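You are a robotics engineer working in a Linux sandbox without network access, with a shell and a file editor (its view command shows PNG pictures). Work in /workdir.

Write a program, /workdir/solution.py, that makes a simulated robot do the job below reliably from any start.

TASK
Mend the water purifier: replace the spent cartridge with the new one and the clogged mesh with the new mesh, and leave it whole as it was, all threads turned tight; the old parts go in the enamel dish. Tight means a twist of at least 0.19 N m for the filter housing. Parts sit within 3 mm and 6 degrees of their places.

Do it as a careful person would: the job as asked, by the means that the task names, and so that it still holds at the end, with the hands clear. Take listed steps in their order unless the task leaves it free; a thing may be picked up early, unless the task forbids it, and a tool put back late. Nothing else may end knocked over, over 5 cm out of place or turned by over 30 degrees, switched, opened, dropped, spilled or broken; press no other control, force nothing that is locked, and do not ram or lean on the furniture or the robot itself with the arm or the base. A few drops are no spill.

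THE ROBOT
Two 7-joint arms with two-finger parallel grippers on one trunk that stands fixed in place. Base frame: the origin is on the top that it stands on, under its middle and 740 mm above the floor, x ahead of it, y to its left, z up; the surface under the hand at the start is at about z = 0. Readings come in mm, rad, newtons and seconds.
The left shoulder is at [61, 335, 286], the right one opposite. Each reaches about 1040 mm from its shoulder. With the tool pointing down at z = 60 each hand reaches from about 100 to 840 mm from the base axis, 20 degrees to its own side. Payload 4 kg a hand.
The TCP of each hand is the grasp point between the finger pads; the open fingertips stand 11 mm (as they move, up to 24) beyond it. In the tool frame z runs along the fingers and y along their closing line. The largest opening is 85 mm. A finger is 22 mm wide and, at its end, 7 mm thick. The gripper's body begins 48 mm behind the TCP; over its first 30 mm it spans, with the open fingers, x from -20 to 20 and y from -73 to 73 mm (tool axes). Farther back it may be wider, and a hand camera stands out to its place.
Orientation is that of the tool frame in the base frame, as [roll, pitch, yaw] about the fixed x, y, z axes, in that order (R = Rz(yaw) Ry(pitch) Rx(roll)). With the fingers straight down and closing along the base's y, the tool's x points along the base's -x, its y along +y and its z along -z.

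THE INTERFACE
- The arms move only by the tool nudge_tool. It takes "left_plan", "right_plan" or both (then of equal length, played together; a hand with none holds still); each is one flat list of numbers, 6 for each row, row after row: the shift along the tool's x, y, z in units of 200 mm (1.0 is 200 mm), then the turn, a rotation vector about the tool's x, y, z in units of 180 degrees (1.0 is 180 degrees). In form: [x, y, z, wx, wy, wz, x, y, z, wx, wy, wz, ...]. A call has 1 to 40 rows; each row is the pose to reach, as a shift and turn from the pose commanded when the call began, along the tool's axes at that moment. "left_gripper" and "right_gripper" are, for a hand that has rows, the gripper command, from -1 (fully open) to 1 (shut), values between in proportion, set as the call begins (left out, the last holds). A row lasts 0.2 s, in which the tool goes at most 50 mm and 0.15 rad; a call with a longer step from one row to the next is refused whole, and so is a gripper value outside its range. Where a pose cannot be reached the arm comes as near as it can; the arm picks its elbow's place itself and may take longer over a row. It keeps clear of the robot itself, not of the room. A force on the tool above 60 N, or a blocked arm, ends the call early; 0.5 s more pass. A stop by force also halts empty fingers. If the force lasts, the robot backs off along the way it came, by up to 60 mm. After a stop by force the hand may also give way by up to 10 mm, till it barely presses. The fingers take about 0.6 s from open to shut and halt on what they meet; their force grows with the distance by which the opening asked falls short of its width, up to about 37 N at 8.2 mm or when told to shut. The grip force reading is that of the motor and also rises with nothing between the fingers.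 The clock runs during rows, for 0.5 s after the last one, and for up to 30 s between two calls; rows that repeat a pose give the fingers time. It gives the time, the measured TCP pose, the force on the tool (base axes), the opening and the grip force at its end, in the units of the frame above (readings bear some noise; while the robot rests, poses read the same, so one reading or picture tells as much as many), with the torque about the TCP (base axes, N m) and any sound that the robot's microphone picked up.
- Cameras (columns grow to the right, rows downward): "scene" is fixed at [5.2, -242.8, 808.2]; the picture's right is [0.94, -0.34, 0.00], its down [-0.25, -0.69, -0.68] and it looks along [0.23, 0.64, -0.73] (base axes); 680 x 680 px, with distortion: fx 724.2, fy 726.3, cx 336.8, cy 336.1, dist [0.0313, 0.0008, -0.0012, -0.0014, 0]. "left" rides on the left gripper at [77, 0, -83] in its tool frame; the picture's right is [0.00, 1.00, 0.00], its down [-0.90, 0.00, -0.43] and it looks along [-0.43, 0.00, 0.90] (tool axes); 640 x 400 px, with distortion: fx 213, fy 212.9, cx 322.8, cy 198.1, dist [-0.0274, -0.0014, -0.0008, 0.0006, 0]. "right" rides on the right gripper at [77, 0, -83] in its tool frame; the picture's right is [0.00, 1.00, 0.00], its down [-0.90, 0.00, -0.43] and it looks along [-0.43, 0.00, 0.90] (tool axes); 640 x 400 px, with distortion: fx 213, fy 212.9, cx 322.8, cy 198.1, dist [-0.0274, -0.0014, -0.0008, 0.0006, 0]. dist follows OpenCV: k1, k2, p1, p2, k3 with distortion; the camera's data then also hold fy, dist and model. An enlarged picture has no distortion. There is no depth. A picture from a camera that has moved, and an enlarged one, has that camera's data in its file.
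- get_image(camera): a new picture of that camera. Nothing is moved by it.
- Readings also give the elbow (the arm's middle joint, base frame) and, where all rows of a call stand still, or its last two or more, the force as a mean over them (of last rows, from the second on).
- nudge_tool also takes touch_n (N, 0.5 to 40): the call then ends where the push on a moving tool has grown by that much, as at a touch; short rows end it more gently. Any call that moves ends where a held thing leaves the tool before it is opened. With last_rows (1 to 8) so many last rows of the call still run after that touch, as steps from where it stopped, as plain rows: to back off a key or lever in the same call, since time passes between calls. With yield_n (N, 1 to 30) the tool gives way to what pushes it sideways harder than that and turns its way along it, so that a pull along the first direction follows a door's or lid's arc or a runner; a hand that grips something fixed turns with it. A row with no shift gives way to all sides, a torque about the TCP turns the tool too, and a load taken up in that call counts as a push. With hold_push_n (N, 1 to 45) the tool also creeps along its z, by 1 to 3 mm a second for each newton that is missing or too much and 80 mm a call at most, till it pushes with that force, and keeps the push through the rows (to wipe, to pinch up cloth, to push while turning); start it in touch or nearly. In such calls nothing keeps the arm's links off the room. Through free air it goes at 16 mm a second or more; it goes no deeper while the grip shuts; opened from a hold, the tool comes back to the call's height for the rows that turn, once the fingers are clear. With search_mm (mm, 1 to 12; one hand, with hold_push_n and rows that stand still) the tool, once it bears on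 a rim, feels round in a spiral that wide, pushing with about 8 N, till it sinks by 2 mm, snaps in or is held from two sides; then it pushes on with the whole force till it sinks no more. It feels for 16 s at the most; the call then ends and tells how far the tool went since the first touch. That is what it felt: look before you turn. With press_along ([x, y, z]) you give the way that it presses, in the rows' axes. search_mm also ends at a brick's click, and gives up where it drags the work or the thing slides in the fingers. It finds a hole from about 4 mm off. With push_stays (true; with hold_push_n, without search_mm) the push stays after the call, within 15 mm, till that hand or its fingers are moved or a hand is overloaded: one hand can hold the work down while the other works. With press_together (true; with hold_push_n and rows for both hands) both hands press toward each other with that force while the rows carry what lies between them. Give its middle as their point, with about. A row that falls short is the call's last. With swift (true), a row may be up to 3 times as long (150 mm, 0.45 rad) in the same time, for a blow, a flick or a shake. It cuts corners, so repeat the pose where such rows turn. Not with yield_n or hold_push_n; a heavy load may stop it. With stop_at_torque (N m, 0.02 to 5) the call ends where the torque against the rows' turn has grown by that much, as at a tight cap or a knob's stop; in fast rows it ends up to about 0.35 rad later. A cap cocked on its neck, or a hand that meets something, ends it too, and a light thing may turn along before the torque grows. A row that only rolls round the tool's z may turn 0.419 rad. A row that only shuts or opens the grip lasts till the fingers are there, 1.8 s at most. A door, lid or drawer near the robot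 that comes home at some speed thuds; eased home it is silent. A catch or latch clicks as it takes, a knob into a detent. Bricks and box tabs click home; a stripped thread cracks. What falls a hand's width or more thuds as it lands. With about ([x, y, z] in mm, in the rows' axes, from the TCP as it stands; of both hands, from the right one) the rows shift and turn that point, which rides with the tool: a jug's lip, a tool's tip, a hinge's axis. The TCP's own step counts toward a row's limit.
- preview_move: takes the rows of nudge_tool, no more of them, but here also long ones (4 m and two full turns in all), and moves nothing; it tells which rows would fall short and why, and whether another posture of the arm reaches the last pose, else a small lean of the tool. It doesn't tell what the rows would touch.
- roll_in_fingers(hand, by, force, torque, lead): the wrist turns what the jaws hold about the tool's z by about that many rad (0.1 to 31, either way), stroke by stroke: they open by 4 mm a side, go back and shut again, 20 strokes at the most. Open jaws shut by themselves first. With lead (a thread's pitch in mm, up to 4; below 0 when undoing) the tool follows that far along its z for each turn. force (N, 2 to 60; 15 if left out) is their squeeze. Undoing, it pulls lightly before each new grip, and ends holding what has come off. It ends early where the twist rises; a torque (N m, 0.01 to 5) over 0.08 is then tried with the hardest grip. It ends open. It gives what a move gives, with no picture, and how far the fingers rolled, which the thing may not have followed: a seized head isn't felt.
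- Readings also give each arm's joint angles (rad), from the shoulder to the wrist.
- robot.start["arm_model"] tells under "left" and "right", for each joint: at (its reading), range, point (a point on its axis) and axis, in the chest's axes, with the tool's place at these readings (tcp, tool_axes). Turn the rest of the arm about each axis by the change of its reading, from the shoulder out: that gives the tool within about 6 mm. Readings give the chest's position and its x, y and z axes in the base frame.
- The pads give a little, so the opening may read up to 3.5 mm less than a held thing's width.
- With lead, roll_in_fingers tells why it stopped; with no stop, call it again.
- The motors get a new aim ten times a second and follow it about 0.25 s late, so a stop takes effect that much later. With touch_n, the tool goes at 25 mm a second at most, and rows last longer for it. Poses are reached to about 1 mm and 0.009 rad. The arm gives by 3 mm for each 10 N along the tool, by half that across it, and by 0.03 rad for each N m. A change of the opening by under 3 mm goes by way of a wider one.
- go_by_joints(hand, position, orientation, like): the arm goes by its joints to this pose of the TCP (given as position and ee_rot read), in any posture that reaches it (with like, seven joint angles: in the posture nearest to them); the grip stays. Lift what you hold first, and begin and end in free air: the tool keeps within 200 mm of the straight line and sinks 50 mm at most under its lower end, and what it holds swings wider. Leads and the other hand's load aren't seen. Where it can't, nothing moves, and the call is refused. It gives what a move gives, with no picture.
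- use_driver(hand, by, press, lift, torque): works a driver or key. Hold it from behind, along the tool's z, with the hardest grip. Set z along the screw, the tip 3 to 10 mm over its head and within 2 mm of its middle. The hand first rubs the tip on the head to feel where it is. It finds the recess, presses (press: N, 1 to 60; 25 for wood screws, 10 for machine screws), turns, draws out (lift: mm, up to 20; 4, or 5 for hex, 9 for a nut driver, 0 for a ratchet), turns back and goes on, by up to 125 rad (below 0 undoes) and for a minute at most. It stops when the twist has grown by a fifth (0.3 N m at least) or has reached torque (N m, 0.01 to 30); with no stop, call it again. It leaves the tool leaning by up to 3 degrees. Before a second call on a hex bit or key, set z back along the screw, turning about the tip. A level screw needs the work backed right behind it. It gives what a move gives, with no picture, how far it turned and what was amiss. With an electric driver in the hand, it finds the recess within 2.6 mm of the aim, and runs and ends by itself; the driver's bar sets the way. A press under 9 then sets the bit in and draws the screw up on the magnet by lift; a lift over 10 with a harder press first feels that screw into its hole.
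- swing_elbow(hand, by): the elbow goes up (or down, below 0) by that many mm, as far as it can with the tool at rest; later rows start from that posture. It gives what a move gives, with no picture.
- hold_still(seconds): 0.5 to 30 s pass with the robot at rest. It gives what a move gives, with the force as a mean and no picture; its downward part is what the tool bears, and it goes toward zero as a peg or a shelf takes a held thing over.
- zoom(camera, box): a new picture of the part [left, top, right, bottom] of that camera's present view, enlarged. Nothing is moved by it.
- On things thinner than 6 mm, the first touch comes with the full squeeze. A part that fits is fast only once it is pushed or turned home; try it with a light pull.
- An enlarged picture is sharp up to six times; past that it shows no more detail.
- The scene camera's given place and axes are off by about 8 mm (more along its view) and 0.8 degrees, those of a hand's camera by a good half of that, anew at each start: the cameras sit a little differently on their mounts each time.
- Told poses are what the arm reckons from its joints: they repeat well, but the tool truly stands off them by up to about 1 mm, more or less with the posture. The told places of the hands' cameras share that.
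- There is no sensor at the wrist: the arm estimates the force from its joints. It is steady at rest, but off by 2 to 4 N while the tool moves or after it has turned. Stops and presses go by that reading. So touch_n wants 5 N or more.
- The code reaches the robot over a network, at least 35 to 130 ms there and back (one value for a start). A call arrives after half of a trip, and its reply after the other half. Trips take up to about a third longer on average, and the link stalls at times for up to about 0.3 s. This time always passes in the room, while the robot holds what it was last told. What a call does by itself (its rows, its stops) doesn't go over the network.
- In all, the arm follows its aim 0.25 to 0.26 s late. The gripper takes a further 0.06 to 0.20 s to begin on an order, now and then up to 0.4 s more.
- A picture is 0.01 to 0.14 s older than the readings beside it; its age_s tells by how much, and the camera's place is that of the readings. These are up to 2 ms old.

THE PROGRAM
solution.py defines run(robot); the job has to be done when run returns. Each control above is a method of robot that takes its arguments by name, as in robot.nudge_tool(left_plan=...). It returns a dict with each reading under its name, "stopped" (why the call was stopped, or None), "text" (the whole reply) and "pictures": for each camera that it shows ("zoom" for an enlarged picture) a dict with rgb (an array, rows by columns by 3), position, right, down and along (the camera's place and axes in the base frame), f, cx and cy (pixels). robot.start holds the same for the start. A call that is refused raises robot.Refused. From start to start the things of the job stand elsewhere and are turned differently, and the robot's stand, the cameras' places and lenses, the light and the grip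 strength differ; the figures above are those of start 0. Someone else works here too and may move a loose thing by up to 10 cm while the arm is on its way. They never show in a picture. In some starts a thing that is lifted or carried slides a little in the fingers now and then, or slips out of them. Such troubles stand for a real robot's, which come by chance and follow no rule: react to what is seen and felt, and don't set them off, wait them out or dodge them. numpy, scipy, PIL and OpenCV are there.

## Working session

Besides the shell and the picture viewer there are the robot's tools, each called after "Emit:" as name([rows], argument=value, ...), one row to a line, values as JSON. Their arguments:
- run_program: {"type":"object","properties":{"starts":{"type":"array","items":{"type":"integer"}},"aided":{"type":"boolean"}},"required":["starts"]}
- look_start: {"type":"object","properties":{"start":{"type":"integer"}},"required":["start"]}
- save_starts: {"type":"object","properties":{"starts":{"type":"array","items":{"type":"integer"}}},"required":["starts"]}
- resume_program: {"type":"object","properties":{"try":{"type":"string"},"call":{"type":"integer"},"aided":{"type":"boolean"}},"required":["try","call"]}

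Start 0 reads:
t: 0.0
left_position: [422.1, 512.6, 331.1]
left_ee_rot: [3.141, 0.0, 3.141]
left_wrist_force: [0.0, 0.0, 0.0]
left_wrist_torque: [0.0, 0.0, 0.0]
left_grip_width: 85.2
left_gripper_force: 0.1
left_joint angles: [0.229, 0.297, 0.951, 1.541, -0.243, 1.428, -2.405]
left_elbow: [187.0, 309.1, 686.9]
right_position: [375.0, 32.2, 357.6]
right_ee_rot: [3.142, 0.0, 3.14]
right_wrist_force: [0.0, 0.0, 0.0]
right_wrist_torque: [0.0, 0.0, 0.0]
right_grip_width: 85.2
right_gripper_force: 0.1
right_joint angles: [0.871, 0.405, 0.03, 1.183, -0.012, 1.553, 2.299]
right_elbow: [171.0, -207.0, 673.1]
chest position: [-0.0, 0.1, 285.8]
chest axes: [[1.0, -0.0004, 0.0], [0.0004, 1.0, 0.0], [0.0, 0.0, 1.0]]
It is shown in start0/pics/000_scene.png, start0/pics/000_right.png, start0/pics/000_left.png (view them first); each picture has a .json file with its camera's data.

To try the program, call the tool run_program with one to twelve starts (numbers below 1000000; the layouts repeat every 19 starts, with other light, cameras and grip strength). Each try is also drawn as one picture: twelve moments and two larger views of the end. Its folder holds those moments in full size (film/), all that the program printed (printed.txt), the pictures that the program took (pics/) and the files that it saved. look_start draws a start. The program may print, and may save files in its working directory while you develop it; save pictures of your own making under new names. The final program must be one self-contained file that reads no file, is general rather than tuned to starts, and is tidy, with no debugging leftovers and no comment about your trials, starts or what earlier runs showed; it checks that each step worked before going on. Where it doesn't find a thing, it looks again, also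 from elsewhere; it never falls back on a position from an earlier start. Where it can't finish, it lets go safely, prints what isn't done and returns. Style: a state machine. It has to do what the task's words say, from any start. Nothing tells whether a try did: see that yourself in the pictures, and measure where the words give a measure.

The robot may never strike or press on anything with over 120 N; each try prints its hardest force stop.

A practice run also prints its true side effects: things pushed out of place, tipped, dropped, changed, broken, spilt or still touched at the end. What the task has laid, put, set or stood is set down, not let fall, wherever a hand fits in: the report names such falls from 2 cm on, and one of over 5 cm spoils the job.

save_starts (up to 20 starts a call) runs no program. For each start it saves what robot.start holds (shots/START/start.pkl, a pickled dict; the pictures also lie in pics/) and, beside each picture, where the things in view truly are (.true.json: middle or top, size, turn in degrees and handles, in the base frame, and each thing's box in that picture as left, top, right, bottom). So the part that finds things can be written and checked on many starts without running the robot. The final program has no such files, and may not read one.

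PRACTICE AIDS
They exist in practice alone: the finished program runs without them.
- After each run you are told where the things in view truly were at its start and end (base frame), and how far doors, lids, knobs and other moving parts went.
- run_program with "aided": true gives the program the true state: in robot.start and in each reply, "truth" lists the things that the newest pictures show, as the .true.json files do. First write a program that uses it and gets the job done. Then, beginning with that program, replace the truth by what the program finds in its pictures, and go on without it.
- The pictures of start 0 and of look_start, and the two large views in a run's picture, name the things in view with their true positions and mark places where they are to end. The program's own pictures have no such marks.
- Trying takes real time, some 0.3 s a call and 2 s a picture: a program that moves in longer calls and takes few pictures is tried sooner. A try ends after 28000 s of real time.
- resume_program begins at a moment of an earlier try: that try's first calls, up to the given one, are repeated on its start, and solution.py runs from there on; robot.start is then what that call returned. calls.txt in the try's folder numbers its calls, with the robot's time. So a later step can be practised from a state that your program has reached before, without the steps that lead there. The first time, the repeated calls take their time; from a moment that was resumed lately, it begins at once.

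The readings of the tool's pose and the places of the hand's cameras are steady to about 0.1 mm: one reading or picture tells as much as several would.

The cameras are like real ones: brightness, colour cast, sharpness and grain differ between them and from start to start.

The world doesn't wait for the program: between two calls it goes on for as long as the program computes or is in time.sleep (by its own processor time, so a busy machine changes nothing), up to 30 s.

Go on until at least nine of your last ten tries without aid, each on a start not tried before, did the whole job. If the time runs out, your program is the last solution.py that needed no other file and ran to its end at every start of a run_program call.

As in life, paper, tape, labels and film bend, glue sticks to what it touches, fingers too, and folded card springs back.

```bash
cd /workdir; ls -laR . | head -50; cat start0/pics/*.json; nproc; free -g; python3 -c "import cv2, scipy, numpy; print(cv2.__version__, scipy.__version__, numpy.__version__)"; pip list 2>/dev/null
```

```text
.:
total 16
drwxr-xr-x  4 agent agent 4096 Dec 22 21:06 .
drwxr-xr-x 22 root  root  4096 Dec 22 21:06 ..
drwxr-xr-x  2 agent agent 4096 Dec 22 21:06 pics
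drwxr-xr-x  3 agent agent 4096 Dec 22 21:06 start0

./pics:
total 8
drwxr-xr-x 2 agent agent 4096 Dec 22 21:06 .
drwxr-xr-x 4 agent agent 4096 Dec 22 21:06 ..

./start0:
total 12
drwxr-xr-x 3 agent agent 4096 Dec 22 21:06 .
drwxr-xr-x 4 agent agent 4096 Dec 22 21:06 ..
drwxr-xr-x 2 agent agent 4096 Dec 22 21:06 pics

./start0/pics:
total 1276
drwxr-xr-x 2 agent agent   4096 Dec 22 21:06 .
drwxr-xr-x 3 agent agent   4096 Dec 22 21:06 ..
-rw-r--r-- 1 agent agent    272 Jan  1  1970 000_left.json
-rw-r--r-- 1 agent agent 317098 Jan  1  1970 000_left.png
-rw-r--r-- 1 agent agent    269 Jan  1  1970 000_right.json
-rw-r--r-- 1 agent agent 385915 Jan  1  1970 000_right.png
-rw-r--r-- 1 agent agent    272 Jan  1  1970 000_scene.json
-rw-r--r-- 1 agent agent 574769 Jan  1  1970 000_scene.png
{"position": [344.3, 512.8, 414.5], "right": [0.0005, 1.0, 0.0009], "down": [0.9022, -0.0008, 0.4313], "along": [0.4313, 0.0005, -0.9022], "f": 213.0, "cx": 322.8, "cy": 198.1, "fy": 212.9, "dist": [-0.0274, -0.0014, -0.0008, 0.0006, 0], "model": "radial", "age_s": 0.039}{"position": [298.3, 31.4, 440.3], "right": [0.0003, 1.0, 0.0004], "down": [0.9023, -0.0004, 0.431], "along": [0.431, 0.0003, -0.9023], "f": 213.0, "cx": 322.8, "cy": 198.1, "fy": 212.9, "dist": [-0.0274, -0.0014, -0.0008, 0.0006, 0], "model": "radial", "age_s": 0.037}{"position": [5.2, -242.8, 808.2], "right": [0.9391, -0.3438, 0.0], "down": [-0.2509, -0.6854, -0.6835], "along": [0.235, 0.6419, -0.7299], "f": 724.2, "cx": 336.8, "cy": 336.1, "fy": 726.3, "dist": [0.0313, 0.0008, -0.0012, -0.0014, 0], "model": "radial", "age_s": 0.015}2
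               total        used        free      shared  buff/cache   available
Mem:               3           0           3           0           0           3
Swap:              0           0           0
4.12.0 1.16.1 2.3.5
```

View /workdir/start0/pics/000_scene.png

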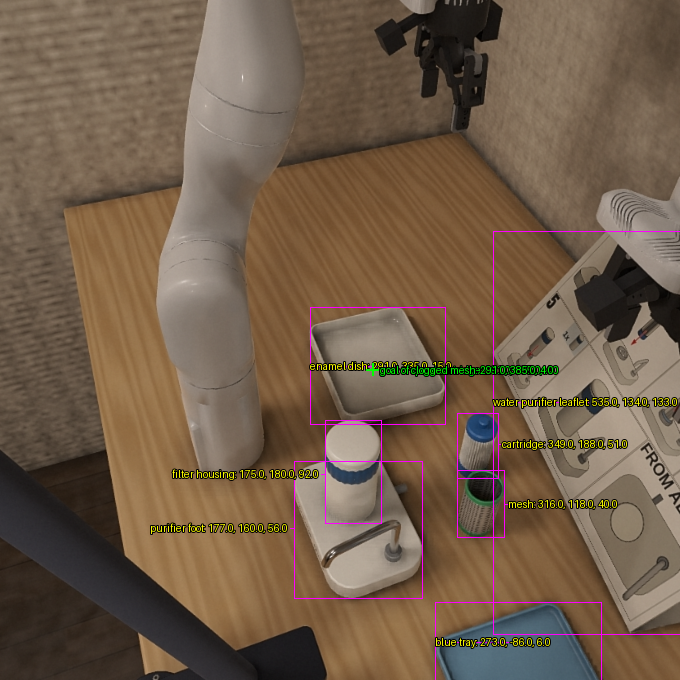

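View /workdir/start0/pics/000_right.png

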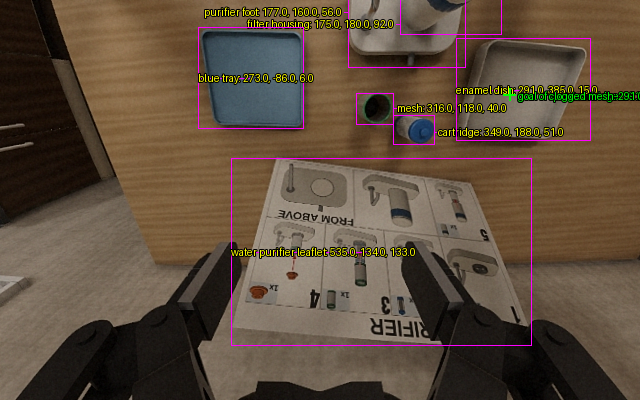

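View /workdir/start0/pics/000_left.png

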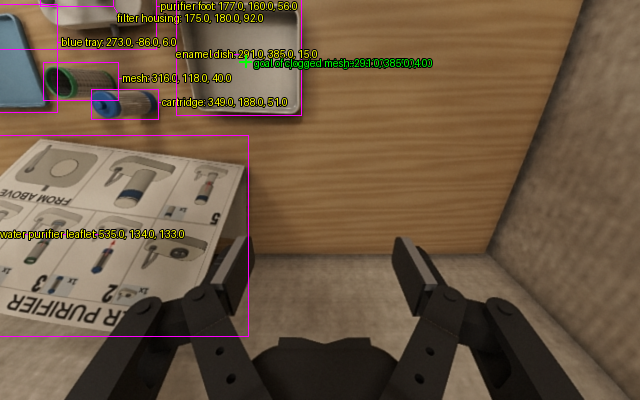

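Emit:
save_starts(starts=[0,1,2,3,4,5,6,7,8,9,10,11,12,13,14,15,16,17,18])

```text
shots/0: start.pkl, pics/000_scene.true.json, pics/000_right.true.json, pics/000_left.true.json
shots/1: start.pkl, pics/000_scene.true.json, pics/000_right.true.json, pics/000_left.true.json
shots/2: start.pkl, pics/000_scene.true.json, pics/000_right.true.json, pics/000_left.true.json
shots/3: start.pkl, pics/000_scene.true.json, pics/000_right.true.json, pics/000_left.true.json
shots/4: start.pkl, pics/000_scene.true.json, pics/000_right.true.json, pics/000_left.true.json
shots/5: start.pkl, pics/000_scene.true.json, pics/000_right.true.json, pics/000_left.true.json
shots/6: start.pkl, pics/000_scene.true.json, pics/000_right.true.json, pics/000_left.true.json
shots/7: start.pkl, pics/000_scene.true.json, pics/000_right.true.json, pics/000_left.true.json
shots/8: start.pkl, pics/000_scene.true.json, pics/000_right.true.json, pics/000_left.true.json
shots/9: start.pkl, pics/000_scene.true.json, pics/000_right.true.json, pics/000_left.true.json
shots/10: start.pkl, pics/000_scene.true.json, pics/000_right.true.json, pics/000_left.true.json
shots/11: start.pkl, pics/000_scene.true.json, pics/000_right.true.json, pics/000_left.true.json
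shots/12: start.pkl, pics/000_scene.true.json, pics/000_right.true.json, pics/000_left.true.json
shots/13: start.pkl, pics/000_scene.true.json, pics/000_right.true.json, pics/000_left.true.json
shots/14: start.pkl, pics/000_scene.true.json, pics/000_right.true.json, pics/000_left.true.json
shots/15: start.pkl, pics/000_scene.true.json, pics/000_right.true.json, pics/000_left.true.json
shots/16: start.pkl, pics/000_scene.true.json, pics/000_right.true.json, pics/000_left.true.json
shots/17: start.pkl, pics/000_scene.true.json, pics/000_right.true.json, pics/000_left.true.json
shots/18: start.pkl, pics/000_scene.true.json, pics/000_right.true.json, pics/000_left.true.json
```

```bash
cd /workdir; ls shots/0 shots/0/pics; cat shots/0/pics/000_scene.true.json; echo; python3 -c "
import pickle
d=pickle.load(open('shots/0/start.pkl','rb'))
for k,v in d.items():
    if k=='pictures':
        for c,p in v.items(): print(c,{a:(b if a!='rgb' else b.shape) for a,b in p.items()})
    else: print(k,repr(v))
"
python3 - <<'E'
import json,glob,pickle
for s in range(19):
    things={}
    for c in ['scene','right','left']:
        t=json.load(open(f'/workdir/shots/{s}/pics/000_{c}.true.json'))
        #print(t)
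        for o in (t if isinstance(t,list) else t['things']):
            things[o['name']]=o
    d=pickle.load(open(f'/workdir/shots/{s}/start.pkl','rb'))
    print(s,d['left_position'],d['right_position'],d['pictures']['scene']['position'],d['pictures']['scene']['along'])
    for n,o in things.items():
        print('   ',n,{k:v for k,v in o.items() if k not in('name','box')})
E
```

```text
shots/0:
pics
start.pkl

shots/0/pics:
000_left.json
000_left.png
000_left.true.json
000_right.json
000_right.png
000_right.true.json
000_scene.json
000_scene.png
000_scene.true.json
{"time_s": 0.0, "things": [{"name": "purifier foot", "centre": [177.0, 160.0, 56.0], "size": [170.0, 147.0, 112.0], "yaw": -89.0, "tilt": 0, "foot_top_z": [0.0, 112.0], "box": [294, 461, 422, 598]}, {"name": "cartridge", "centre": [349.0, 188.0, 51.0], "size": [38.0, 38.0, 101.0], "yaw": -157.0, "tilt": 0, "foot_top_z": [0.0, 101.0], "box": [457, 413, 498, 478]}, {"name": "mesh", "centre": [316.0, 118.0, 40.0], "size": [44.0, 44.0, 80.0], "yaw": -151.0, "tilt": 0, "foot_top_z": [0.0, 80.0], "box": [457, 470, 504, 537]}, {"name": "filter housing", "centre": [175.0, 180.0, 92.0], "size": [60.0, 60.0, 124.0], "yaw": -89.0, "tilt": 0, "foot_top_z": [30.0, 154.0], "box": [325, 420, 381, 523]}, {"name": "enamel dish", "top": [291.0, 385.0, 4.0], "size": [174.0, 144.0], "yaw": -92.0}, {"name": "water purifier leaflet", "centre": [535.0, 134.0, 133.0], "size": [420.0, 193.0, 265.0], "yaw": -98.0, "tilt": 0, "foot_top_z": [0.0, 265.0], "box": [493, 231, 684, 634]}, {"name": "enamel dish", "centre": [291.0, 385.0, 15.0], "size": [180.0, 150.0, 30.0], "yaw": -92.0, "tilt": 0, "foot_top_z": [0.0, 30.0], "box": [310, 307, 445, 424]}, {"name": "blue tray", "centre": [273.0, -86.0, 6.0], "size": [170.0, 150.0, 12.0],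 "yaw": -92.0, "tilt": 0, "foot_top_z": [0.0, 12.0], "box": [435, 602, 601, 684]}]}
stopped None
text 't: 0.0\nleft_position: [422.1, 512.6, 331.1]\nleft_ee_rot: [3.141, 0.0, 3.141]\nleft_wrist_force: [0.0, 0.0, 0.0]\nleft_wrist_torque: [0.0, 0.0, 0.0]\nleft_grip_width: 85.2\nleft_gripper_force: 0.1\nleft_joint angles: [0.229, 0.297, 0.951, 1.541, -0.243, 1.428, -2.405]\nleft_elbow: [187.0, 309.1, 686.9]\nright_position: [375.0, 32.2, 357.6]\nright_ee_rot: [3.142, 0.0, 3.14]\nright_wrist_force: [0.0, 0.0, 0.0]\nright_wrist_torque: [0.0, 0.0, 0.0]\nright_grip_width: 85.2\nright_gripper_force: 0.1\nright_joint angles: [0.871, 0.405, 0.03, 1.183, -0.012, 1.553, 2.299]\nright_elbow: [171.0, -207.0, 673.1]\nchest position: [-0.0, 0.1, 285.8]\nchest axes: [[1.0, -0.0004, 0.0], [0.0004, 1.0, 0.0], [0.0, 0.0, 1.0]]'
t 0.0
left_position [422.1, 512.6, 331.1]
left_ee_rot [3.141, 0.0, 3.141]
left_wrist_force [0.0, 0.0, 0.0]
left_wrist_torque [0.0, 0.0, 0.0]
left_grip_width 85.2
left_gripper_force 0.1
left_joint angles [0.229, 0.297, 0.951, 1.541, -0.243, 1.428, -2.405]
left_elbow [187.0, 309.1, 686.9]
right_position [375.0, 32.2, 357.6]
right_ee_rot [3.142, 0.0, 3.14]
right_wrist_force [0.0, 0.0, 0.0]
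right_wrist_torque [0.0, 0.0, 0.0]
right_grip_width 85.2
right_gripper_force 0.1
right_joint angles [0.871, 0.405, 0.03, 1.183, -0.012, 1.553, 2.299]
right_elbow [171.0, -207.0, 673.1]
chest position [-0.0, 0.1, 285.8]
chest axes [[1.0, -0.0004, 0.0], [0.0004, 1.0, 0.0], [0.0, 0.0, 1.0]]
scene {'position': array([   5.2, -242.8,  808.2]), 'right': array([ 0.9391, -0.3438,  0.    ]), 'down': array([-0.2509, -0.6854, -0.6835]), 'along': array([ 0.235 ,  0.6419, -0.7299]), 'f': 724.2, 'cx': 336.8, 'cy': 336.1, 'fy': 726.3, 'dist': array([ 0.0313,  0.0008, -0.0012, -0.0014,  0.    ]), 'model': 'radial', 'age_s': 0.015, 'rgb': (680, 680, 3)}
right {'position': array([298.3,  31.4, 440.3]), 'right': array([3.e-04, 1.e+00, 4.e-04]), 'down': array([ 9.023e-01, -4.000e-04,  4.310e-01]), 'along': array([ 4.310e-01,  3.000e-04, -9.023e-01]), 'f': 213.0, 'cx': 322.8, 'cy': 198.1, 'fy': 212.9, 'dist': array([-0.0274, -0.0014, -0.0008,  0.0006,  0.    ]), 'model': 'radial', 'age_s': 0.037, 'rgb': (400, 640, 3)}
left {'position': array([344.3, 512.8, 414.5]), 'right': array([5.e-04, 1.e+00, 9.e-04]), 'down': array([ 9.022e-01, -8.000e-04,  4.313e-01]), 'along': array([ 4.313e-01,  5.000e-04, -9.022e-01]), 'f': 213.0, 'cx': 322.8, 'cy': 198.1, 'fy': 212.9, 'dist': array([-0.0274, -0.0014, -0.0008,  0.0006,  0.    ]), 'model': 'radial', 'age_s': 0.039, 'rgb': (400, 640, 3)}
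arm_model {'left': {'at': [0.22881, 0.29723, 0.95051, 1.5413, -0.24312, 1.42785, -2.40576], 'range': [[-3.05433, 3.05433], [-2.19911, 2.19911], [-3.05433, 3.05433], [0.03491, 2.53073], [-3.05433, 3.05433], [-2.04204, 2.04204], [-3.05433, 3.05433]], 'point': [[60.0, 330.0, -128.3], [61.2, 335.2, 0.0], [122.7, 327.5, 201.2], [186.6, 308.8, 400.8], [343.6, 442.4, 369.7], [421.5, 512.7, 354.7], [421.7, 512.6, 187.3]], 'axis': [[0.0, 0.0, -1.0], [0.2269, 0.9739, 0.0], [0.2852, -0.0664, 0.9562], [-0.6259, 0.7427, 0.2383], [0.734, 0.6641, -0.1419], [-0.6709, 0.7415, -0.0001], [0.0005, 0.0003, -1.0]], 'slides': [False, False, False, False, False, False, False], 'tcp': [421.8, 512.6, 45.2], 'tool_axes': [[-1.0, 0.0004, -0.0005], [0.0004, 1.0, 0.0003], [0.0005, 0.0003, -1.0]]}, 'right': {'at': [0.87074, 0.40422, 0.03002, 1.18403, -0.01169, 1.55352, 2.29808], 'range': [[-3.05433, 3.05433], [-2.19911, 2.19911], [-3.05433, 3.05433], [0.03491, 2.53073], [-3.05433, 3.05433], [-2.04204, 2.04204], [-3.05433, 3.05433]], 'point': [[60.0, -330.0, -128.3], [64.1, -333.5, 0.0], [122.3, -274.3, 193.5], [170.8, -206.8, 386.8], [304.7, -46.9, 383.2], [375.0, 32.3, 381.3], [374.9, 32.4, 213.9]], 'axis': [[0.0, 0.0, 1.0], [-0.7648, 0.6442, 0.0], [-0.2533, -0.3008, -0.9194], [-0.7467, 0.665, -0.0118], [-0.6651, -0.7465, 0.0172], [-0.7466, 0.6652, -0.0002], [-0.0002, 0.0001, 1.0]], 'slides': [False, False, False, False, False, False, False], 'tcp': [374.9, 32.3, 71.8], 'tool_axes': [[-1.0, 0.0006, -0.0002], [0.0006, 1.0, -0.0001], [0.0002, -0.0001, -1.0]]}}
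0 [422.1, 512.6, 331.1] [375.0, 32.2, 357.6] [   5.2 -242.8  808.2] [ 0.235   0.6419 -0.7299]
    purifier foot {'centre': [177.0, 160.0, 56.0], 'size': [170.0, 147.0, 112.0], 'yaw': -89.0, 'tilt': 0, 'foot_top_z': [0.0, 112.0]}
    cartridge {'centre': [349.0, 188.0, 51.0], 'size': [38.0, 38.0, 101.0], 'yaw': -157.0, 'tilt': 0, 'foot_top_z': [0.0, 101.0]}
    mesh {'centre': [316.0, 118.0, 40.0], 'size': [44.0, 44.0, 80.0], 'yaw': -151.0, 'tilt': 0, 'foot_top_z': [0.0, 80.0]}
    filter housing {'centre': [175.0, 180.0, 92.0], 'size': [60.0, 60.0, 124.0], 'yaw': -89.0, 'tilt': 0, 'foot_top_z': [30.0, 154.0]}
    enamel dish {'centre': [291.0, 385.0, 15.0], 'size': [180.0, 150.0, 30.0], 'yaw': -92.0, 'tilt': 0, 'foot_top_z': [0.0, 30.0]}
    water purifier leaflet {'centre': [535.0, 134.0, 133.0], 'size': [420.0, 193.0, 265.0], 'yaw': -98.0, 'tilt': 0, 'foot_top_z': [0.0, 265.0]}
    blue tray {'centre': [273.0, -86.0, 6.0], 'size': [170.0, 150.0, 12.0], 'yaw': -92.0, 'tilt': 0, 'foot_top_z': [0.0, 12.0]}
1 [543.0, 4.6, 337.0] [445.8, -576.9, 343.0] [ 143.5 -921.2  732.8] [ 0.1301  0.7982 -0.5881]
    purifier foot {'centre': [147.0, -101.0, 56.0], 'size': [170.0, 147.0, 112.0], 'yaw': -81.0, 'tilt': 0, 'foot_top_z': [0.0, 112.0]}
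    cartridge {'centre': [201.0, -339.0, 51.0], 'size': [38.0, 38.0, 101.0], 'yaw': -126.0, 'tilt': 0, 'foot_top_z': [0.0, 101.0]}
    mesh {'centre': [326.0, -196.0, 40.0], 'size': [44.0, 44.0, 80.0], 'yaw': -87.0, 'tilt': 0, 'foot_top_z': [0.0, 80.0]}
    filter housing {'centre': [143.0, -81.0, 92.0], 'size': [60.0, 60.0, 124.0], 'yaw': -81.0, 'tilt': 0, 'foot_top_z': [30.0, 154.0]}
    enamel dish {'centre': [262.0, 110.0, 15.0], 'size': [180.0, 150.0, 30.0], 'yaw': -97.0, 'tilt': 0, 'foot_top_z': [0.0, 30.0]}
    water purifier leaflet {'centre': [524.0, -77.0, 133.0], 'size': [420.0, 193.0, 265.0], 'yaw': -79.0, 'tilt': 0, 'foot_top_z': [0.0, 265.0]}
2 [384.9, 250.8, 373.5] [453.6, -73.8, 339.0] [-120.5 -493.7  799.3] [ 0.3935  0.6343 -0.6655]
    purifier foot {'centre': [218.0, 56.0, 56.0], 'size': [170.0, 147.0, 112.0], 'yaw': -70.0, 'tilt': 0, 'foot_top_z': [0.0, 112.0]}
    cartridge {'centre': [266.0, -173.0, 55.0], 'size': [38.0, 38.0, 101.0], 'yaw': -95.0, 'tilt': 0, 'foot_top_z': [4.0, 105.0]}
    mesh {'centre': [278.0, -286.0, 40.0], 'size': [44.0, 44.0, 80.0], 'yaw': 17.0, 'tilt': 0, 'foot_top_z': [0.0, 80.0]}
    filter housing {'centre': [210.0, 75.0, 92.0], 'size': [60.0, 60.0, 124.0], 'yaw': -70.0, 'tilt': 0, 'foot_top_z': [30.0, 154.0]}
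    enamel dish {'centre': [269.0, 290.0, 15.0], 'size': [180.0, 150.0, 30.0], 'yaw': -105.0, 'tilt': 0, 'foot_top_z': [0.0, 30.0]}
    water purifier leaflet {'centre': [527.0, 82.0, 133.0], 'size': [420.0, 193.0, 265.0], 'yaw': -93.0, 'tilt': 0, 'foot_top_z': [0.0, 265.0]}
    blue tray {'centre': [295.0, -155.0, 6.0], 'size': [170.0, 150.0, 12.0], 'yaw': -90.0, 'tilt': 0, 'foot_top_z': [0.0, 12.0]}
3 [454.7, 581.4, 314.1] [370.7, 66.6, 344.8] [-503.2  170.6 1163.5] [ 0.6162  0.0142 -0.7874]
    purifier foot {'centre': [248.0, 184.0, 56.0], 'size': [170.0, 147.0, 112.0], 'yaw': -120.0, 'tilt': 0, 'foot_top_z': [0.0, 112.0]}
    cartridge {'centre': [102.0, -180.0, 51.0], 'size': [38.0, 38.0, 101.0], 'yaw': 10.0, 'tilt': 0, 'foot_top_z': [0.0, 101.0]}
    mesh {'centre': [308.0, 47.0, 40.0], 'size': [44.0, 44.0, 80.0], 'yaw': 33.0, 'tilt': 0, 'foot_top_z': [0.0, 80.0]}
    filter housing {'centre': [257.0, 202.0, 92.0], 'size': [60.0, 60.0, 124.0], 'yaw': -120.0, 'tilt': 0, 'foot_top_z': [30.0, 154.0]}
    enamel dish {'centre': [460.0, 293.0, 15.0], 'size': [180.0, 150.0, 30.0], 'yaw': -138.0, 'tilt': 0, 'foot_top_z': [0.0, 30.0]}
    water purifier leaflet {'centre': [462.0, -61.0, 133.0], 'size': [420.0, 193.0, 265.0], 'yaw': -143.0, 'tilt': 0, 'foot_top_z': [0.0, 265.0]}
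    blue tray {'centre': [167.0, -23.0, 6.0], 'size': [170.0, 150.0, 12.0], 'yaw': -135.0, 'tilt': 0, 'foot_top_z': [0.0, 12.0]}
4 [362.6, 283.1, 344.4] [453.7, -74.2, 358.8] [-113.6 -350.4  823.6] [ 0.4119  0.4815 -0.7736]
    purifier foot {'centre': [206.0, 38.0, 56.0], 'size': [170.0, 147.0, 112.0], 'yaw': -87.0, 'tilt': 0, 'foot_top_z': [0.0, 112.0]}
    cartridge {'centre': [368.0, 83.0, 51.0], 'size': [38.0, 38.0, 101.0], 'yaw': -53.0, 'tilt': 0, 'foot_top_z': [0.0, 101.0]}
    mesh {'centre': [286.0, -190.0, 44.0], 'size': [44.0, 44.0, 80.0], 'yaw': 97.0, 'tilt': 0, 'foot_top_z': [4.0, 84.0]}
    filter housing {'centre': [203.0, 58.0, 92.0], 'size': [60.0, 60.0, 124.0], 'yaw': -87.0, 'tilt': 0, 'foot_top_z': [30.0, 154.0]}
    enamel dish {'centre': [272.0, 255.0, 15.0], 'size': [180.0, 150.0, 30.0], 'yaw': -76.0, 'tilt': 0, 'foot_top_z': [0.0, 30.0]}
    water purifier leaflet {'centre': [539.0, 41.0, 133.0], 'size': [420.0, 193.0, 265.0], 'yaw': -83.0, 'tilt': 0, 'foot_top_z': [0.0, 265.0]}
    blue tray {'centre': [260.0, -179.0, 6.0], 'size': [170.0, 150.0, 12.0], 'yaw': -70.0, 'tilt': 0, 'foot_top_z': [0.0, 12.0]}
5 [360.0, 553.4, 357.9] [376.2, 3.4, 293.6] [-413.  -342.3  629.6] [ 0.6229  0.5537 -0.5526]
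    purifier foot {'centre': [157.0, 110.0, 56.0], 'size': [170.0, 147.0, 112.0], 'yaw': -94.0, 'tilt': 0, 'foot_top_z': [0.0, 112.0]}
    cartridge {'centre': [132.0, -164.0, 51.0], 'size': [38.0, 38.0, 101.0], 'yaw': 8.0, 'tilt': 0, 'foot_top_z': [0.0, 101.0]}
    mesh {'centre': [283.0, 38.0, 40.0], 'size': [44.0, 44.0, 80.0], 'yaw': 26.0, 'tilt': 0, 'foot_top_z': [0.0, 80.0]}
    filter housing {'centre': [157.0, 130.0, 92.0], 'size': [60.0, 60.0, 124.0], 'yaw': -94.0, 'tilt': 0, 'foot_top_z': [30.0, 154.0]}
    enamel dish {'centre': [209.0, 345.0, 15.0], 'size': [180.0, 150.0, 30.0], 'yaw': -88.0, 'tilt': 0, 'foot_top_z': [0.0, 30.0]}
    water purifier leaflet {'centre': [504.0, 113.0, 133.0], 'size': [420.0, 193.0, 265.0], 'yaw': -93.0, 'tilt': 0, 'foot_top_z': [0.0, 265.0]}
    blue tray {'centre': [221.0, -129.0, 6.0], 'size': [170.0, 150.0, 12.0], 'yaw': -76.0, 'tilt': 0, 'foot_top_z': [0.0, 12.0]}
6 [427.7, 458.7, 300.7] [372.9, -43.6, 304.8] [-164.  -339.1  846.1] [ 0.4546  0.4693 -0.7571]
    purifier foot {'centre': [189.0, 61.0, 56.0], 'size': [170.0, 147.0, 112.0], 'yaw': -93.0, 'tilt': 0, 'foot_top_z': [0.0, 112.0]}
    cartridge {'centre': [136.0, -166.0, 51.0], 'size': [38.0, 38.0, 101.0], 'yaw': 172.0, 'tilt': 0, 'foot_top_z': [0.0, 101.0]}
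    mesh {'centre': [140.0, -89.0, 40.0], 'size': [44.0, 44.0, 80.0], 'yaw': -155.0, 'tilt': 0, 'foot_top_z': [0.0, 80.0]}
    filter housing {'centre': [189.0, 81.0, 92.0], 'size': [60.0, 60.0, 124.0], 'yaw': -93.0, 'tilt': 0, 'foot_top_z': [30.0, 154.0]}
    enamel dish {'centre': [302.0, 271.0, 15.0], 'size': [180.0, 150.0, 30.0], 'yaw': -76.0, 'tilt': 0, 'foot_top_z': [0.0, 30.0]}
    water purifier leaflet {'centre': [531.0, 43.0, 133.0], 'size': [420.0, 193.0, 265.0], 'yaw': -88.0, 'tilt': 0, 'foot_top_z': [0.0, 265.0]}
    blue tray {'centre': [320.0, -156.0, 6.0], 'size': [170.0, 150.0, 12.0], 'yaw': -97.0, 'tilt': 0, 'foot_top_z': [0.0, 12.0]}
7 [392.0, 465.7, 340.8] [368.5, 74.3, 342.2] [-128.4 -207.7  837.1] [ 0.4392  0.4958 -0.7492]
    purifier foot {'centre': [138.0, 141.0, 56.0], 'size': [170.0, 147.0, 112.0], 'yaw': -98.0, 'tilt': 0, 'foot_top_z': [0.0, 112.0]}
    cartridge {'centre': [308.0, 79.0, 51.0], 'size': [38.0, 38.0, 101.0], 'yaw': 160.0, 'tilt': 0, 'foot_top_z': [0.0, 101.0]}
    mesh {'centre': [286.0, 179.0, 40.0], 'size': [44.0, 44.0, 80.0], 'yaw': -32.0, 'tilt': 0, 'foot_top_z': [0.0, 80.0]}
    filter housing {'centre': [139.0, 161.0, 92.0], 'size': [60.0, 60.0, 124.0], 'yaw': -98.0, 'tilt': 0, 'foot_top_z': [30.0, 154.0]}
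    enamel dish {'centre': [271.0, 379.0, 15.0], 'size': [180.0, 150.0, 30.0], 'yaw': -90.0, 'tilt': 0, 'foot_top_z': [0.0, 30.0]}
    water purifier leaflet {'centre': [543.0, 150.0, 133.0], 'size': [420.0, 193.0, 265.0], 'yaw': -90.0, 'tilt': 0, 'foot_top_z': [0.0, 265.0]}
    blue tray {'centre': [255.0, -70.0, 6.0], 'size': [170.0, 150.0, 12.0], 'yaw': -82.0, 'tilt': 0, 'foot_top_z': [0.0, 12.0]}
8 [441.6, 445.1, 378.8] [372.6, -50.9, 351.6] [-359.2 -423.3  669.5] [ 0.6492  0.5582 -0.5167]
    purifier foot {'centre': [222.0, 56.0, 56.0], 'size': [170.0, 147.0, 112.0], 'yaw': -80.0, 'tilt': 0, 'foot_top_z': [0.0, 112.0]}
    cartridge {'centre': [276.0, -168.0, 55.0], 'size': [38.0, 38.0, 101.0], 'yaw': 52.0, 'tilt': 0, 'foot_top_z': [4.0, 105.0]}
    mesh {'centre': [148.0, -118.0, 40.0], 'size': [44.0, 44.0, 80.0], 'yaw': -74.0, 'tilt': 0, 'foot_top_z': [0.0, 80.0]}
    filter housing {'centre': [217.0, 76.0, 92.0], 'size': [60.0, 60.0, 124.0], 'yaw': -80.0, 'tilt': 0, 'foot_top_z': [30.0, 154.0]}
    enamel dish {'centre': [286.0, 292.0, 15.0], 'size': [180.0, 150.0, 30.0], 'yaw': -88.0, 'tilt': 0, 'foot_top_z': [0.0, 30.0]}
    water purifier leaflet {'centre': [515.0, 64.0, 133.0], 'size': [420.0, 193.0, 265.0], 'yaw': -95.0, 'tilt': 0, 'foot_top_z': [0.0, 265.0]}
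    blue tray {'centre': [306.0, -152.0, 6.0], 'size': [170.0, 150.0, 12.0], 'yaw': -89.0, 'tilt': 0, 'foot_top_z': [0.0, 12.0]}
9 [412.7, 354.1, 369.4] [375.7, -19.8, 367.5] [-344.3   98.5  850.2] [ 0.6678 -0.0333 -0.7436]
    purifier foot {'centre': [189.0, 105.0, 56.0], 'size': [170.0, 147.0, 112.0], 'yaw': -150.0, 'tilt': 0, 'foot_top_z': [0.0, 112.0]}
    cartridge {'centre': [261.0, -32.0, 51.0], 'size': [38.0, 38.0, 101.0], 'yaw': 90.0, 'tilt': 0, 'foot_top_z': [0.0, 101.0]}
    mesh {'centre': [112.0, -169.0, 44.0], 'size': [44.0, 44.0, 80.0], 'yaw': -171.0, 'tilt': 0, 'foot_top_z': [4.0, 84.0]}
    filter housing {'centre': [205.0, 116.0, 92.0], 'size': [60.0, 60.0, 124.0], 'yaw': -150.0, 'tilt': 0, 'foot_top_z': [30.0, 154.0]}
    enamel dish {'centre': [415.0, 215.0, 15.0], 'size': [180.0, 150.0, 30.0], 'yaw': -154.0, 'tilt': 0, 'foot_top_z': [0.0, 30.0]}
    water purifier leaflet {'centre': [431.0, -95.0, 133.0], 'size': [420.0, 193.0, 265.0], 'yaw': -137.0, 'tilt': 0, 'foot_top_z': [0.0, 265.0]}
10 [433.8, 591.5, 307.3] [371.8, 57.5, 333.4] [-113.5  157.3 1104.3] [ 0.303  -0.0954 -0.9482]
    purifier foot {'centre': [202.0, 118.0, 56.0], 'size': [170.0, 147.0, 112.0], 'yaw': -89.0, 'tilt': 0, 'foot_top_z': [0.0, 112.0]}
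    cartridge {'centre': [153.0, -277.0, 51.0], 'size': [38.0, 38.0, 101.0], 'yaw': 119.0, 'tilt': 0, 'foot_top_z': [0.0, 101.0]}
    mesh {'centre': [227.0, -92.0, 44.0], 'size': [44.0, 44.0, 80.0], 'yaw': 115.0, 'tilt': 0, 'foot_top_z': [4.0, 84.0]}
    filter housing {'centre': [201.0, 138.0, 92.0], 'size': [60.0, 60.0, 124.0], 'yaw': -89.0, 'tilt': 0, 'foot_top_z': [30.0, 154.0]}
    enamel dish {'centre': [281.0, 336.0, 15.0], 'size': [180.0, 150.0, 30.0], 'yaw': -93.0, 'tilt': 0, 'foot_top_z': [0.0, 30.0]}
    water purifier leaflet {'centre': [503.0, 81.0, 133.0], 'size': [420.0, 193.0, 265.0], 'yaw': -95.0, 'tilt': 0, 'foot_top_z': [0.0, 265.0]}
    blue tray {'centre': [235.0, -100.0, 6.0], 'size': [170.0, 150.0, 12.0], 'yaw': -87.0, 'tilt': 0, 'foot_top_z': [0.0, 12.0]}
11 [420.5, 344.0, 319.1] [374.0, -45.4, 337.5] [-249.3 -100.2  722.8] [ 0.6413  0.317  -0.6988]
    purifier foot {'centre': [307.0, 116.0, 56.0], 'size': [170.0, 147.0, 112.0], 'yaw': -118.0, 'tilt': 0, 'foot_top_z': [0.0, 112.0]}
    cartridge {'centre': [232.0, -70.0, 55.0], 'size': [38.0, 38.0, 101.0], 'yaw': -71.0, 'tilt': 0, 'foot_top_z': [4.0, 105.0]}
    mesh {'centre': [142.0, -52.0, 44.0], 'size': [44.0, 44.0, 80.0], 'yaw': 137.0, 'tilt': 0, 'foot_top_z': [4.0, 84.0]}
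    filter housing {'centre': [315.0, 135.0, 92.0], 'size': [60.0, 60.0, 124.0], 'yaw': -118.0, 'tilt': 0, 'foot_top_z': [30.0, 154.0]}
    enamel dish {'centre': [452.0, 299.0, 15.0], 'size': [180.0, 150.0, 30.0], 'yaw': -131.0, 'tilt': 0, 'foot_top_z': [0.0, 30.0]}
    water purifier leaflet {'centre': [450.0, -72.0, 133.0], 'size': [420.0, 193.0, 265.0], 'yaw': -137.0, 'tilt': 0, 'foot_top_z': [0.0, 265.0]}
    blue tray {'centre': [179.0, -53.0, 6.0], 'size': [170.0, 150.0, 12.0], 'yaw': -138.0, 'tilt': 0, 'foot_top_z': [0.0, 12.0]}
12 [405.6, 216.3, 362.4] [366.3, -85.4, 354.1] [-522.3  116.6  662.3] [ 0.8244 -0.1513 -0.5454]
    purifier foot {'centre': [244.0, 47.0, 56.0], 'size': [170.0, 147.0, 112.0], 'yaw': -151.0, 'tilt': 0, 'foot_top_z': [0.0, 112.0]}
    cartridge {'centre': [60.0, -129.0, 55.0], 'size': [38.0, 38.0, 101.0], 'yaw': -128.0, 'tilt': 0, 'foot_top_z': [4.0, 105.0]}
    mesh {'centre': [20.0, -231.0, 40.0], 'size': [44.0, 44.0, 80.0], 'yaw': 26.0, 'tilt': 0, 'foot_top_z': [0.0, 80.0]}
    filter housing {'centre': [261.0, 58.0, 92.0], 'size': [60.0, 60.0, 124.0], 'yaw': -151.0, 'tilt': 0, 'foot_top_z': [30.0, 154.0]}
    enamel dish {'centre': [390.0, 229.0, 15.0], 'size': [180.0, 150.0, 30.0], 'yaw': -140.0, 'tilt': 0, 'foot_top_z': [0.0, 30.0]}
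    water purifier leaflet {'centre': [422.0, -115.0, 133.0], 'size': [420.0, 193.0, 265.0], 'yaw': -139.0, 'tilt': 0, 'foot_top_z': [0.0, 265.0]}
    blue tray {'centre': [99.0, -106.0, 6.0], 'size': [170.0, 150.0, 12.0], 'yaw': -135.0, 'tilt': 0, 'foot_top_z': [0.0, 12.0]}
13 [478.9, 456.3, 338.2] [375.3, 25.2, 269.9] [-396.7  130.5  789.3] [ 0.7154 -0.1197 -0.6884]
    purifier foot {'centre': [266.0, 154.0, 56.0], 'size': [170.0, 147.0, 112.0], 'yaw': -127.0, 'tilt': 0, 'foot_top_z': [0.0, 112.0]}
    cartridge {'centre': [229.0, -62.0, 55.0], 'size': [38.0, 38.0, 101.0], 'yaw': -118.0, 'tilt': 0, 'foot_top_z': [4.0, 105.0]}
    mesh {'centre': [74.0, -174.0, 40.0], 'size': [44.0, 44.0, 80.0], 'yaw': -153.0, 'tilt': 0, 'foot_top_z': [0.0, 80.0]}
    filter housing {'centre': [276.0, 171.0, 92.0], 'size': [60.0, 60.0, 124.0], 'yaw': -127.0, 'tilt': 0, 'foot_top_z': [30.0, 154.0]}
    enamel dish {'centre': [482.0, 272.0, 15.0], 'size': [180.0, 150.0, 30.0], 'yaw': -145.0, 'tilt': 0, 'foot_top_z': [0.0, 30.0]}
    water purifier leaflet {'centre': [479.0, -66.0, 133.0], 'size': [420.0, 193.0, 265.0], 'yaw': -141.0, 'tilt': 0, 'foot_top_z': [0.0, 265.0]}
    blue tray {'centre': [180.0, -50.0, 6.0], 'size': [170.0, 150.0, 12.0], 'yaw': -139.0, 'tilt': 0, 'foot_top_z': [0.0, 12.0]}
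14 [320.0, 197.8, 388.4] [449.2, -98.8, 292.4] [ -59.1 -192.3  992.5] [ 0.2769  0.2444 -0.9293]
    purifier foot {'centre': [224.0, 43.0, 56.0], 'size': [170.0, 147.0, 112.0], 'yaw': -85.0, 'tilt': 0, 'foot_top_z': [0.0, 112.0]}
    cartridge {'centre': [180.0, -298.0, 51.0], 'size': [38.0, 38.0, 101.0], 'yaw': -86.0, 'tilt': 0, 'foot_top_z': [0.0, 101.0]}
    mesh {'centre': [226.0, -198.0, 40.0], 'size': [44.0, 44.0, 80.0], 'yaw': 69.0, 'tilt': 0, 'foot_top_z': [0.0, 80.0]}
    filter housing {'centre': [220.0, 63.0, 92.0], 'size': [60.0, 60.0, 124.0], 'yaw': -85.0, 'tilt': 0, 'foot_top_z': [30.0, 154.0]}
    enamel dish {'centre': [306.0, 275.0, 15.0], 'size': [180.0, 150.0, 30.0], 'yaw': -86.0, 'tilt': 0, 'foot_top_z': [0.0, 30.0]}
    water purifier leaflet {'centre': [545.0, 55.0, 133.0], 'size': [420.0, 193.0, 265.0], 'yaw': -87.0, 'tilt': 0, 'foot_top_z': [0.0, 265.0]}
    blue tray {'centre': [321.0, -170.0, 6.0], 'size': [170.0, 150.0, 12.0], 'yaw': -77.0, 'tilt': 0, 'foot_top_z': [0.0, 12.0]}
15 [370.3, 458.6, 336.4] [376.1, 11.3, 342.5] [-167.1 -398.7  639. ] [ 0.5011  0.6852 -0.5285]
    purifier foot {'centre': [187.0, 97.0, 56.0], 'size': [170.0, 147.0, 112.0], 'yaw': -88.0, 'tilt': 0, 'foot_top_z': [0.0, 112.0]}
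    cartridge {'centre': [309.0, 152.0, 51.0], 'size': [38.0, 38.0, 101.0], 'yaw': -158.0, 'tilt': 0, 'foot_top_z': [0.0, 101.0]}
    mesh {'centre': [306.0, 26.0, 40.0], 'size': [44.0, 44.0, 80.0], 'yaw': -106.0, 'tilt': 0, 'foot_top_z': [0.0, 80.0]}
    filter housing {'centre': [185.0, 117.0, 92.0], 'size': [60.0, 60.0, 124.0], 'yaw': -88.0, 'tilt': 0, 'foot_top_z': [30.0, 154.0]}
    enamel dish {'centre': [227.0, 340.0, 15.0], 'size': [180.0, 150.0, 30.0], 'yaw': -77.0, 'tilt': 0, 'foot_top_z': [0.0, 30.0]}
    water purifier leaflet {'centre': [490.0, 108.0, 133.0], 'size': [420.0, 193.0, 265.0], 'yaw': -80.0, 'tilt': 0, 'foot_top_z': [0.0, 265.0]}
    blue tray {'centre': [206.0, -145.0, 6.0], 'size': [170.0, 150.0, 12.0], 'yaw': -98.0, 'tilt': 0, 'foot_top_z': [0.0, 12.0]}
16 [415.6, 621.0, 334.5] [375.5, 23.6, 322.1] [-212.3  238.4 1075.7] [ 0.4202 -0.0163 -0.9073]
    purifier foot {'centre': [185.0, 98.0, 56.0], 'size': [170.0, 147.0, 112.0], 'yaw': -76.0, 'tilt': 0, 'foot_top_z': [0.0, 112.0]}
    cartridge {'centre': [243.0, -243.0, 51.0], 'size': [38.0, 38.0, 101.0], 'yaw': -179.0, 'tilt': 0, 'foot_top_z': [0.0, 101.0]}
    mesh {'centre': [336.0, 60.0, 40.0], 'size': [44.0, 44.0, 80.0], 'yaw': -14.0, 'tilt': 0, 'foot_top_z': [0.0, 80.0]}
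    filter housing {'centre': [179.0, 117.0, 92.0], 'size': [60.0, 60.0, 124.0], 'yaw': -76.0, 'tilt': 0, 'foot_top_z': [30.0, 154.0]}
    enamel dish {'top': [251.0, 342.0, 4.0], 'size': [174.0, 144.0], 'yaw': -97.0}
    water purifier leaflet {'centre': [488.0, 69.0, 133.0], 'size': [420.0, 193.0, 265.0], 'yaw': -87.0, 'tilt': 0, 'foot_top_z': [0.0, 265.0]}
    blue tray {'centre': [245.0, -105.0, 6.0], 'size': [170.0, 150.0, 12.0], 'yaw': -90.0, 'tilt': 0, 'foot_top_z': [0.0, 12.0]}
17 [366.2, 278.2, 363.4] [369.4, -68.0, 381.7] [-174.5 -426.7  724.8] [ 0.549   0.5674 -0.6137]
    purifier foot {'centre': [210.0, 37.0, 56.0], 'size': [170.0, 147.0, 112.0], 'yaw': -88.0, 'tilt': 0, 'foot_top_z': [0.0, 112.0]}
    cartridge {'centre': [350.0, 39.0, 51.0], 'size': [38.0, 38.0, 101.0], 'yaw': 141.0, 'tilt': 0, 'foot_top_z': [0.0, 101.0]}
    mesh {'centre': [325.0, -177.0, 44.0], 'size': [44.0, 44.0, 80.0], 'yaw': -156.0, 'tilt': 0, 'foot_top_z': [4.0, 84.0]}
    filter housing {'centre': [208.0, 57.0, 92.0], 'size': [60.0, 60.0, 124.0], 'yaw': -88.0, 'tilt': 0, 'foot_top_z': [30.0, 154.0]}
    enamel dish {'centre': [297.0, 297.0, 15.0], 'size': [180.0, 150.0, 30.0], 'yaw': -79.0, 'tilt': 0, 'foot_top_z': [0.0, 30.0]}
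    water purifier leaflet {'centre': [532.0, 18.0, 133.0], 'size': [420.0, 193.0, 265.0], 'yaw': -99.0, 'tilt': 0, 'foot_top_z': [0.0, 265.0]}
    blue tray {'centre': [310.0, -195.0, 6.0], 'size': [170.0, 150.0, 12.0], 'yaw': -92.0, 'tilt': 0, 'foot_top_z': [0.0, 12.0]}
18 [462.1, 565.7, 292.6] [375.5, 22.3, 371.8] [-499.5  107.3 1161.9] [ 0.5908  0.0365 -0.806 ]
    purifier foot {'centre': [211.0, 213.0, 56.0], 'size': [170.0, 147.0, 112.0], 'yaw': -149.0, 'tilt': 0, 'foot_top_z': [0.0, 112.0]}
    cartridge {'centre': [115.0, -184.0, 51.0], 'size': [38.0, 38.0, 101.0], 'yaw': -153.0, 'tilt': 0, 'foot_top_z': [0.0, 101.0]}
    mesh {'centre': [40.0, -109.0, 40.0], 'size': [44.0, 44.0, 80.0], 'yaw': 38.0, 'tilt': 0, 'foot_top_z': [0.0, 80.0]}
    filter housing {'centre': [228.0, 224.0, 92.0], 'size': [60.0, 60.0, 124.0], 'yaw': -149.0, 'tilt': 0, 'foot_top_z': [30.0, 154.0]}
    enamel dish {'centre': [460.0, 298.0, 15.0], 'size': [180.0, 150.0, 30.0], 'yaw': -122.0, 'tilt': 0, 'foot_top_z': [0.0, 30.0]}
    water purifier leaflet {'centre': [517.0, -34.0, 133.0], 'size': [420.0, 193.0, 265.0], 'yaw': -143.0, 'tilt': 0, 'foot_top_z': [0.0, 265.0]}
    blue tray {'centre': [170.0, -35.0, 6.0], 'size': [170.0, 150.0, 12.0], 'yaw': -135.0, 'tilt': 0, 'foot_top_z': [0.0, 12.0]}
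```

```bash
cd /workdir; mkdir -p dev view; python3 - <<'E'
import pickle,numpy as np,cv2
from PIL import Image
for k,rng in enumerate([range(0,9),range(9,19)]):
    ims=[]
    for s in rng:
        d=pickle.load(open(f'shots/{s}/start.pkl','rb'))
        im=cv2.resize(d['pictures']['scene']['rgb'],(500,500),interpolation=cv2.INTER_AREA)
        cv2.putText(im,str(s),(5,25),0,0.8,(255,255,0),2)
        ims.append(im)
    while len(ims)%4: ims.append(np.zeros_like(ims[0]))
    Image.fromarray(np.vstack([np.hstack(ims[i:i+4]) for i in range(0,len(ims),4)])).save(f'view/scenes{k}.png')
E
```

```text
(no output)
```

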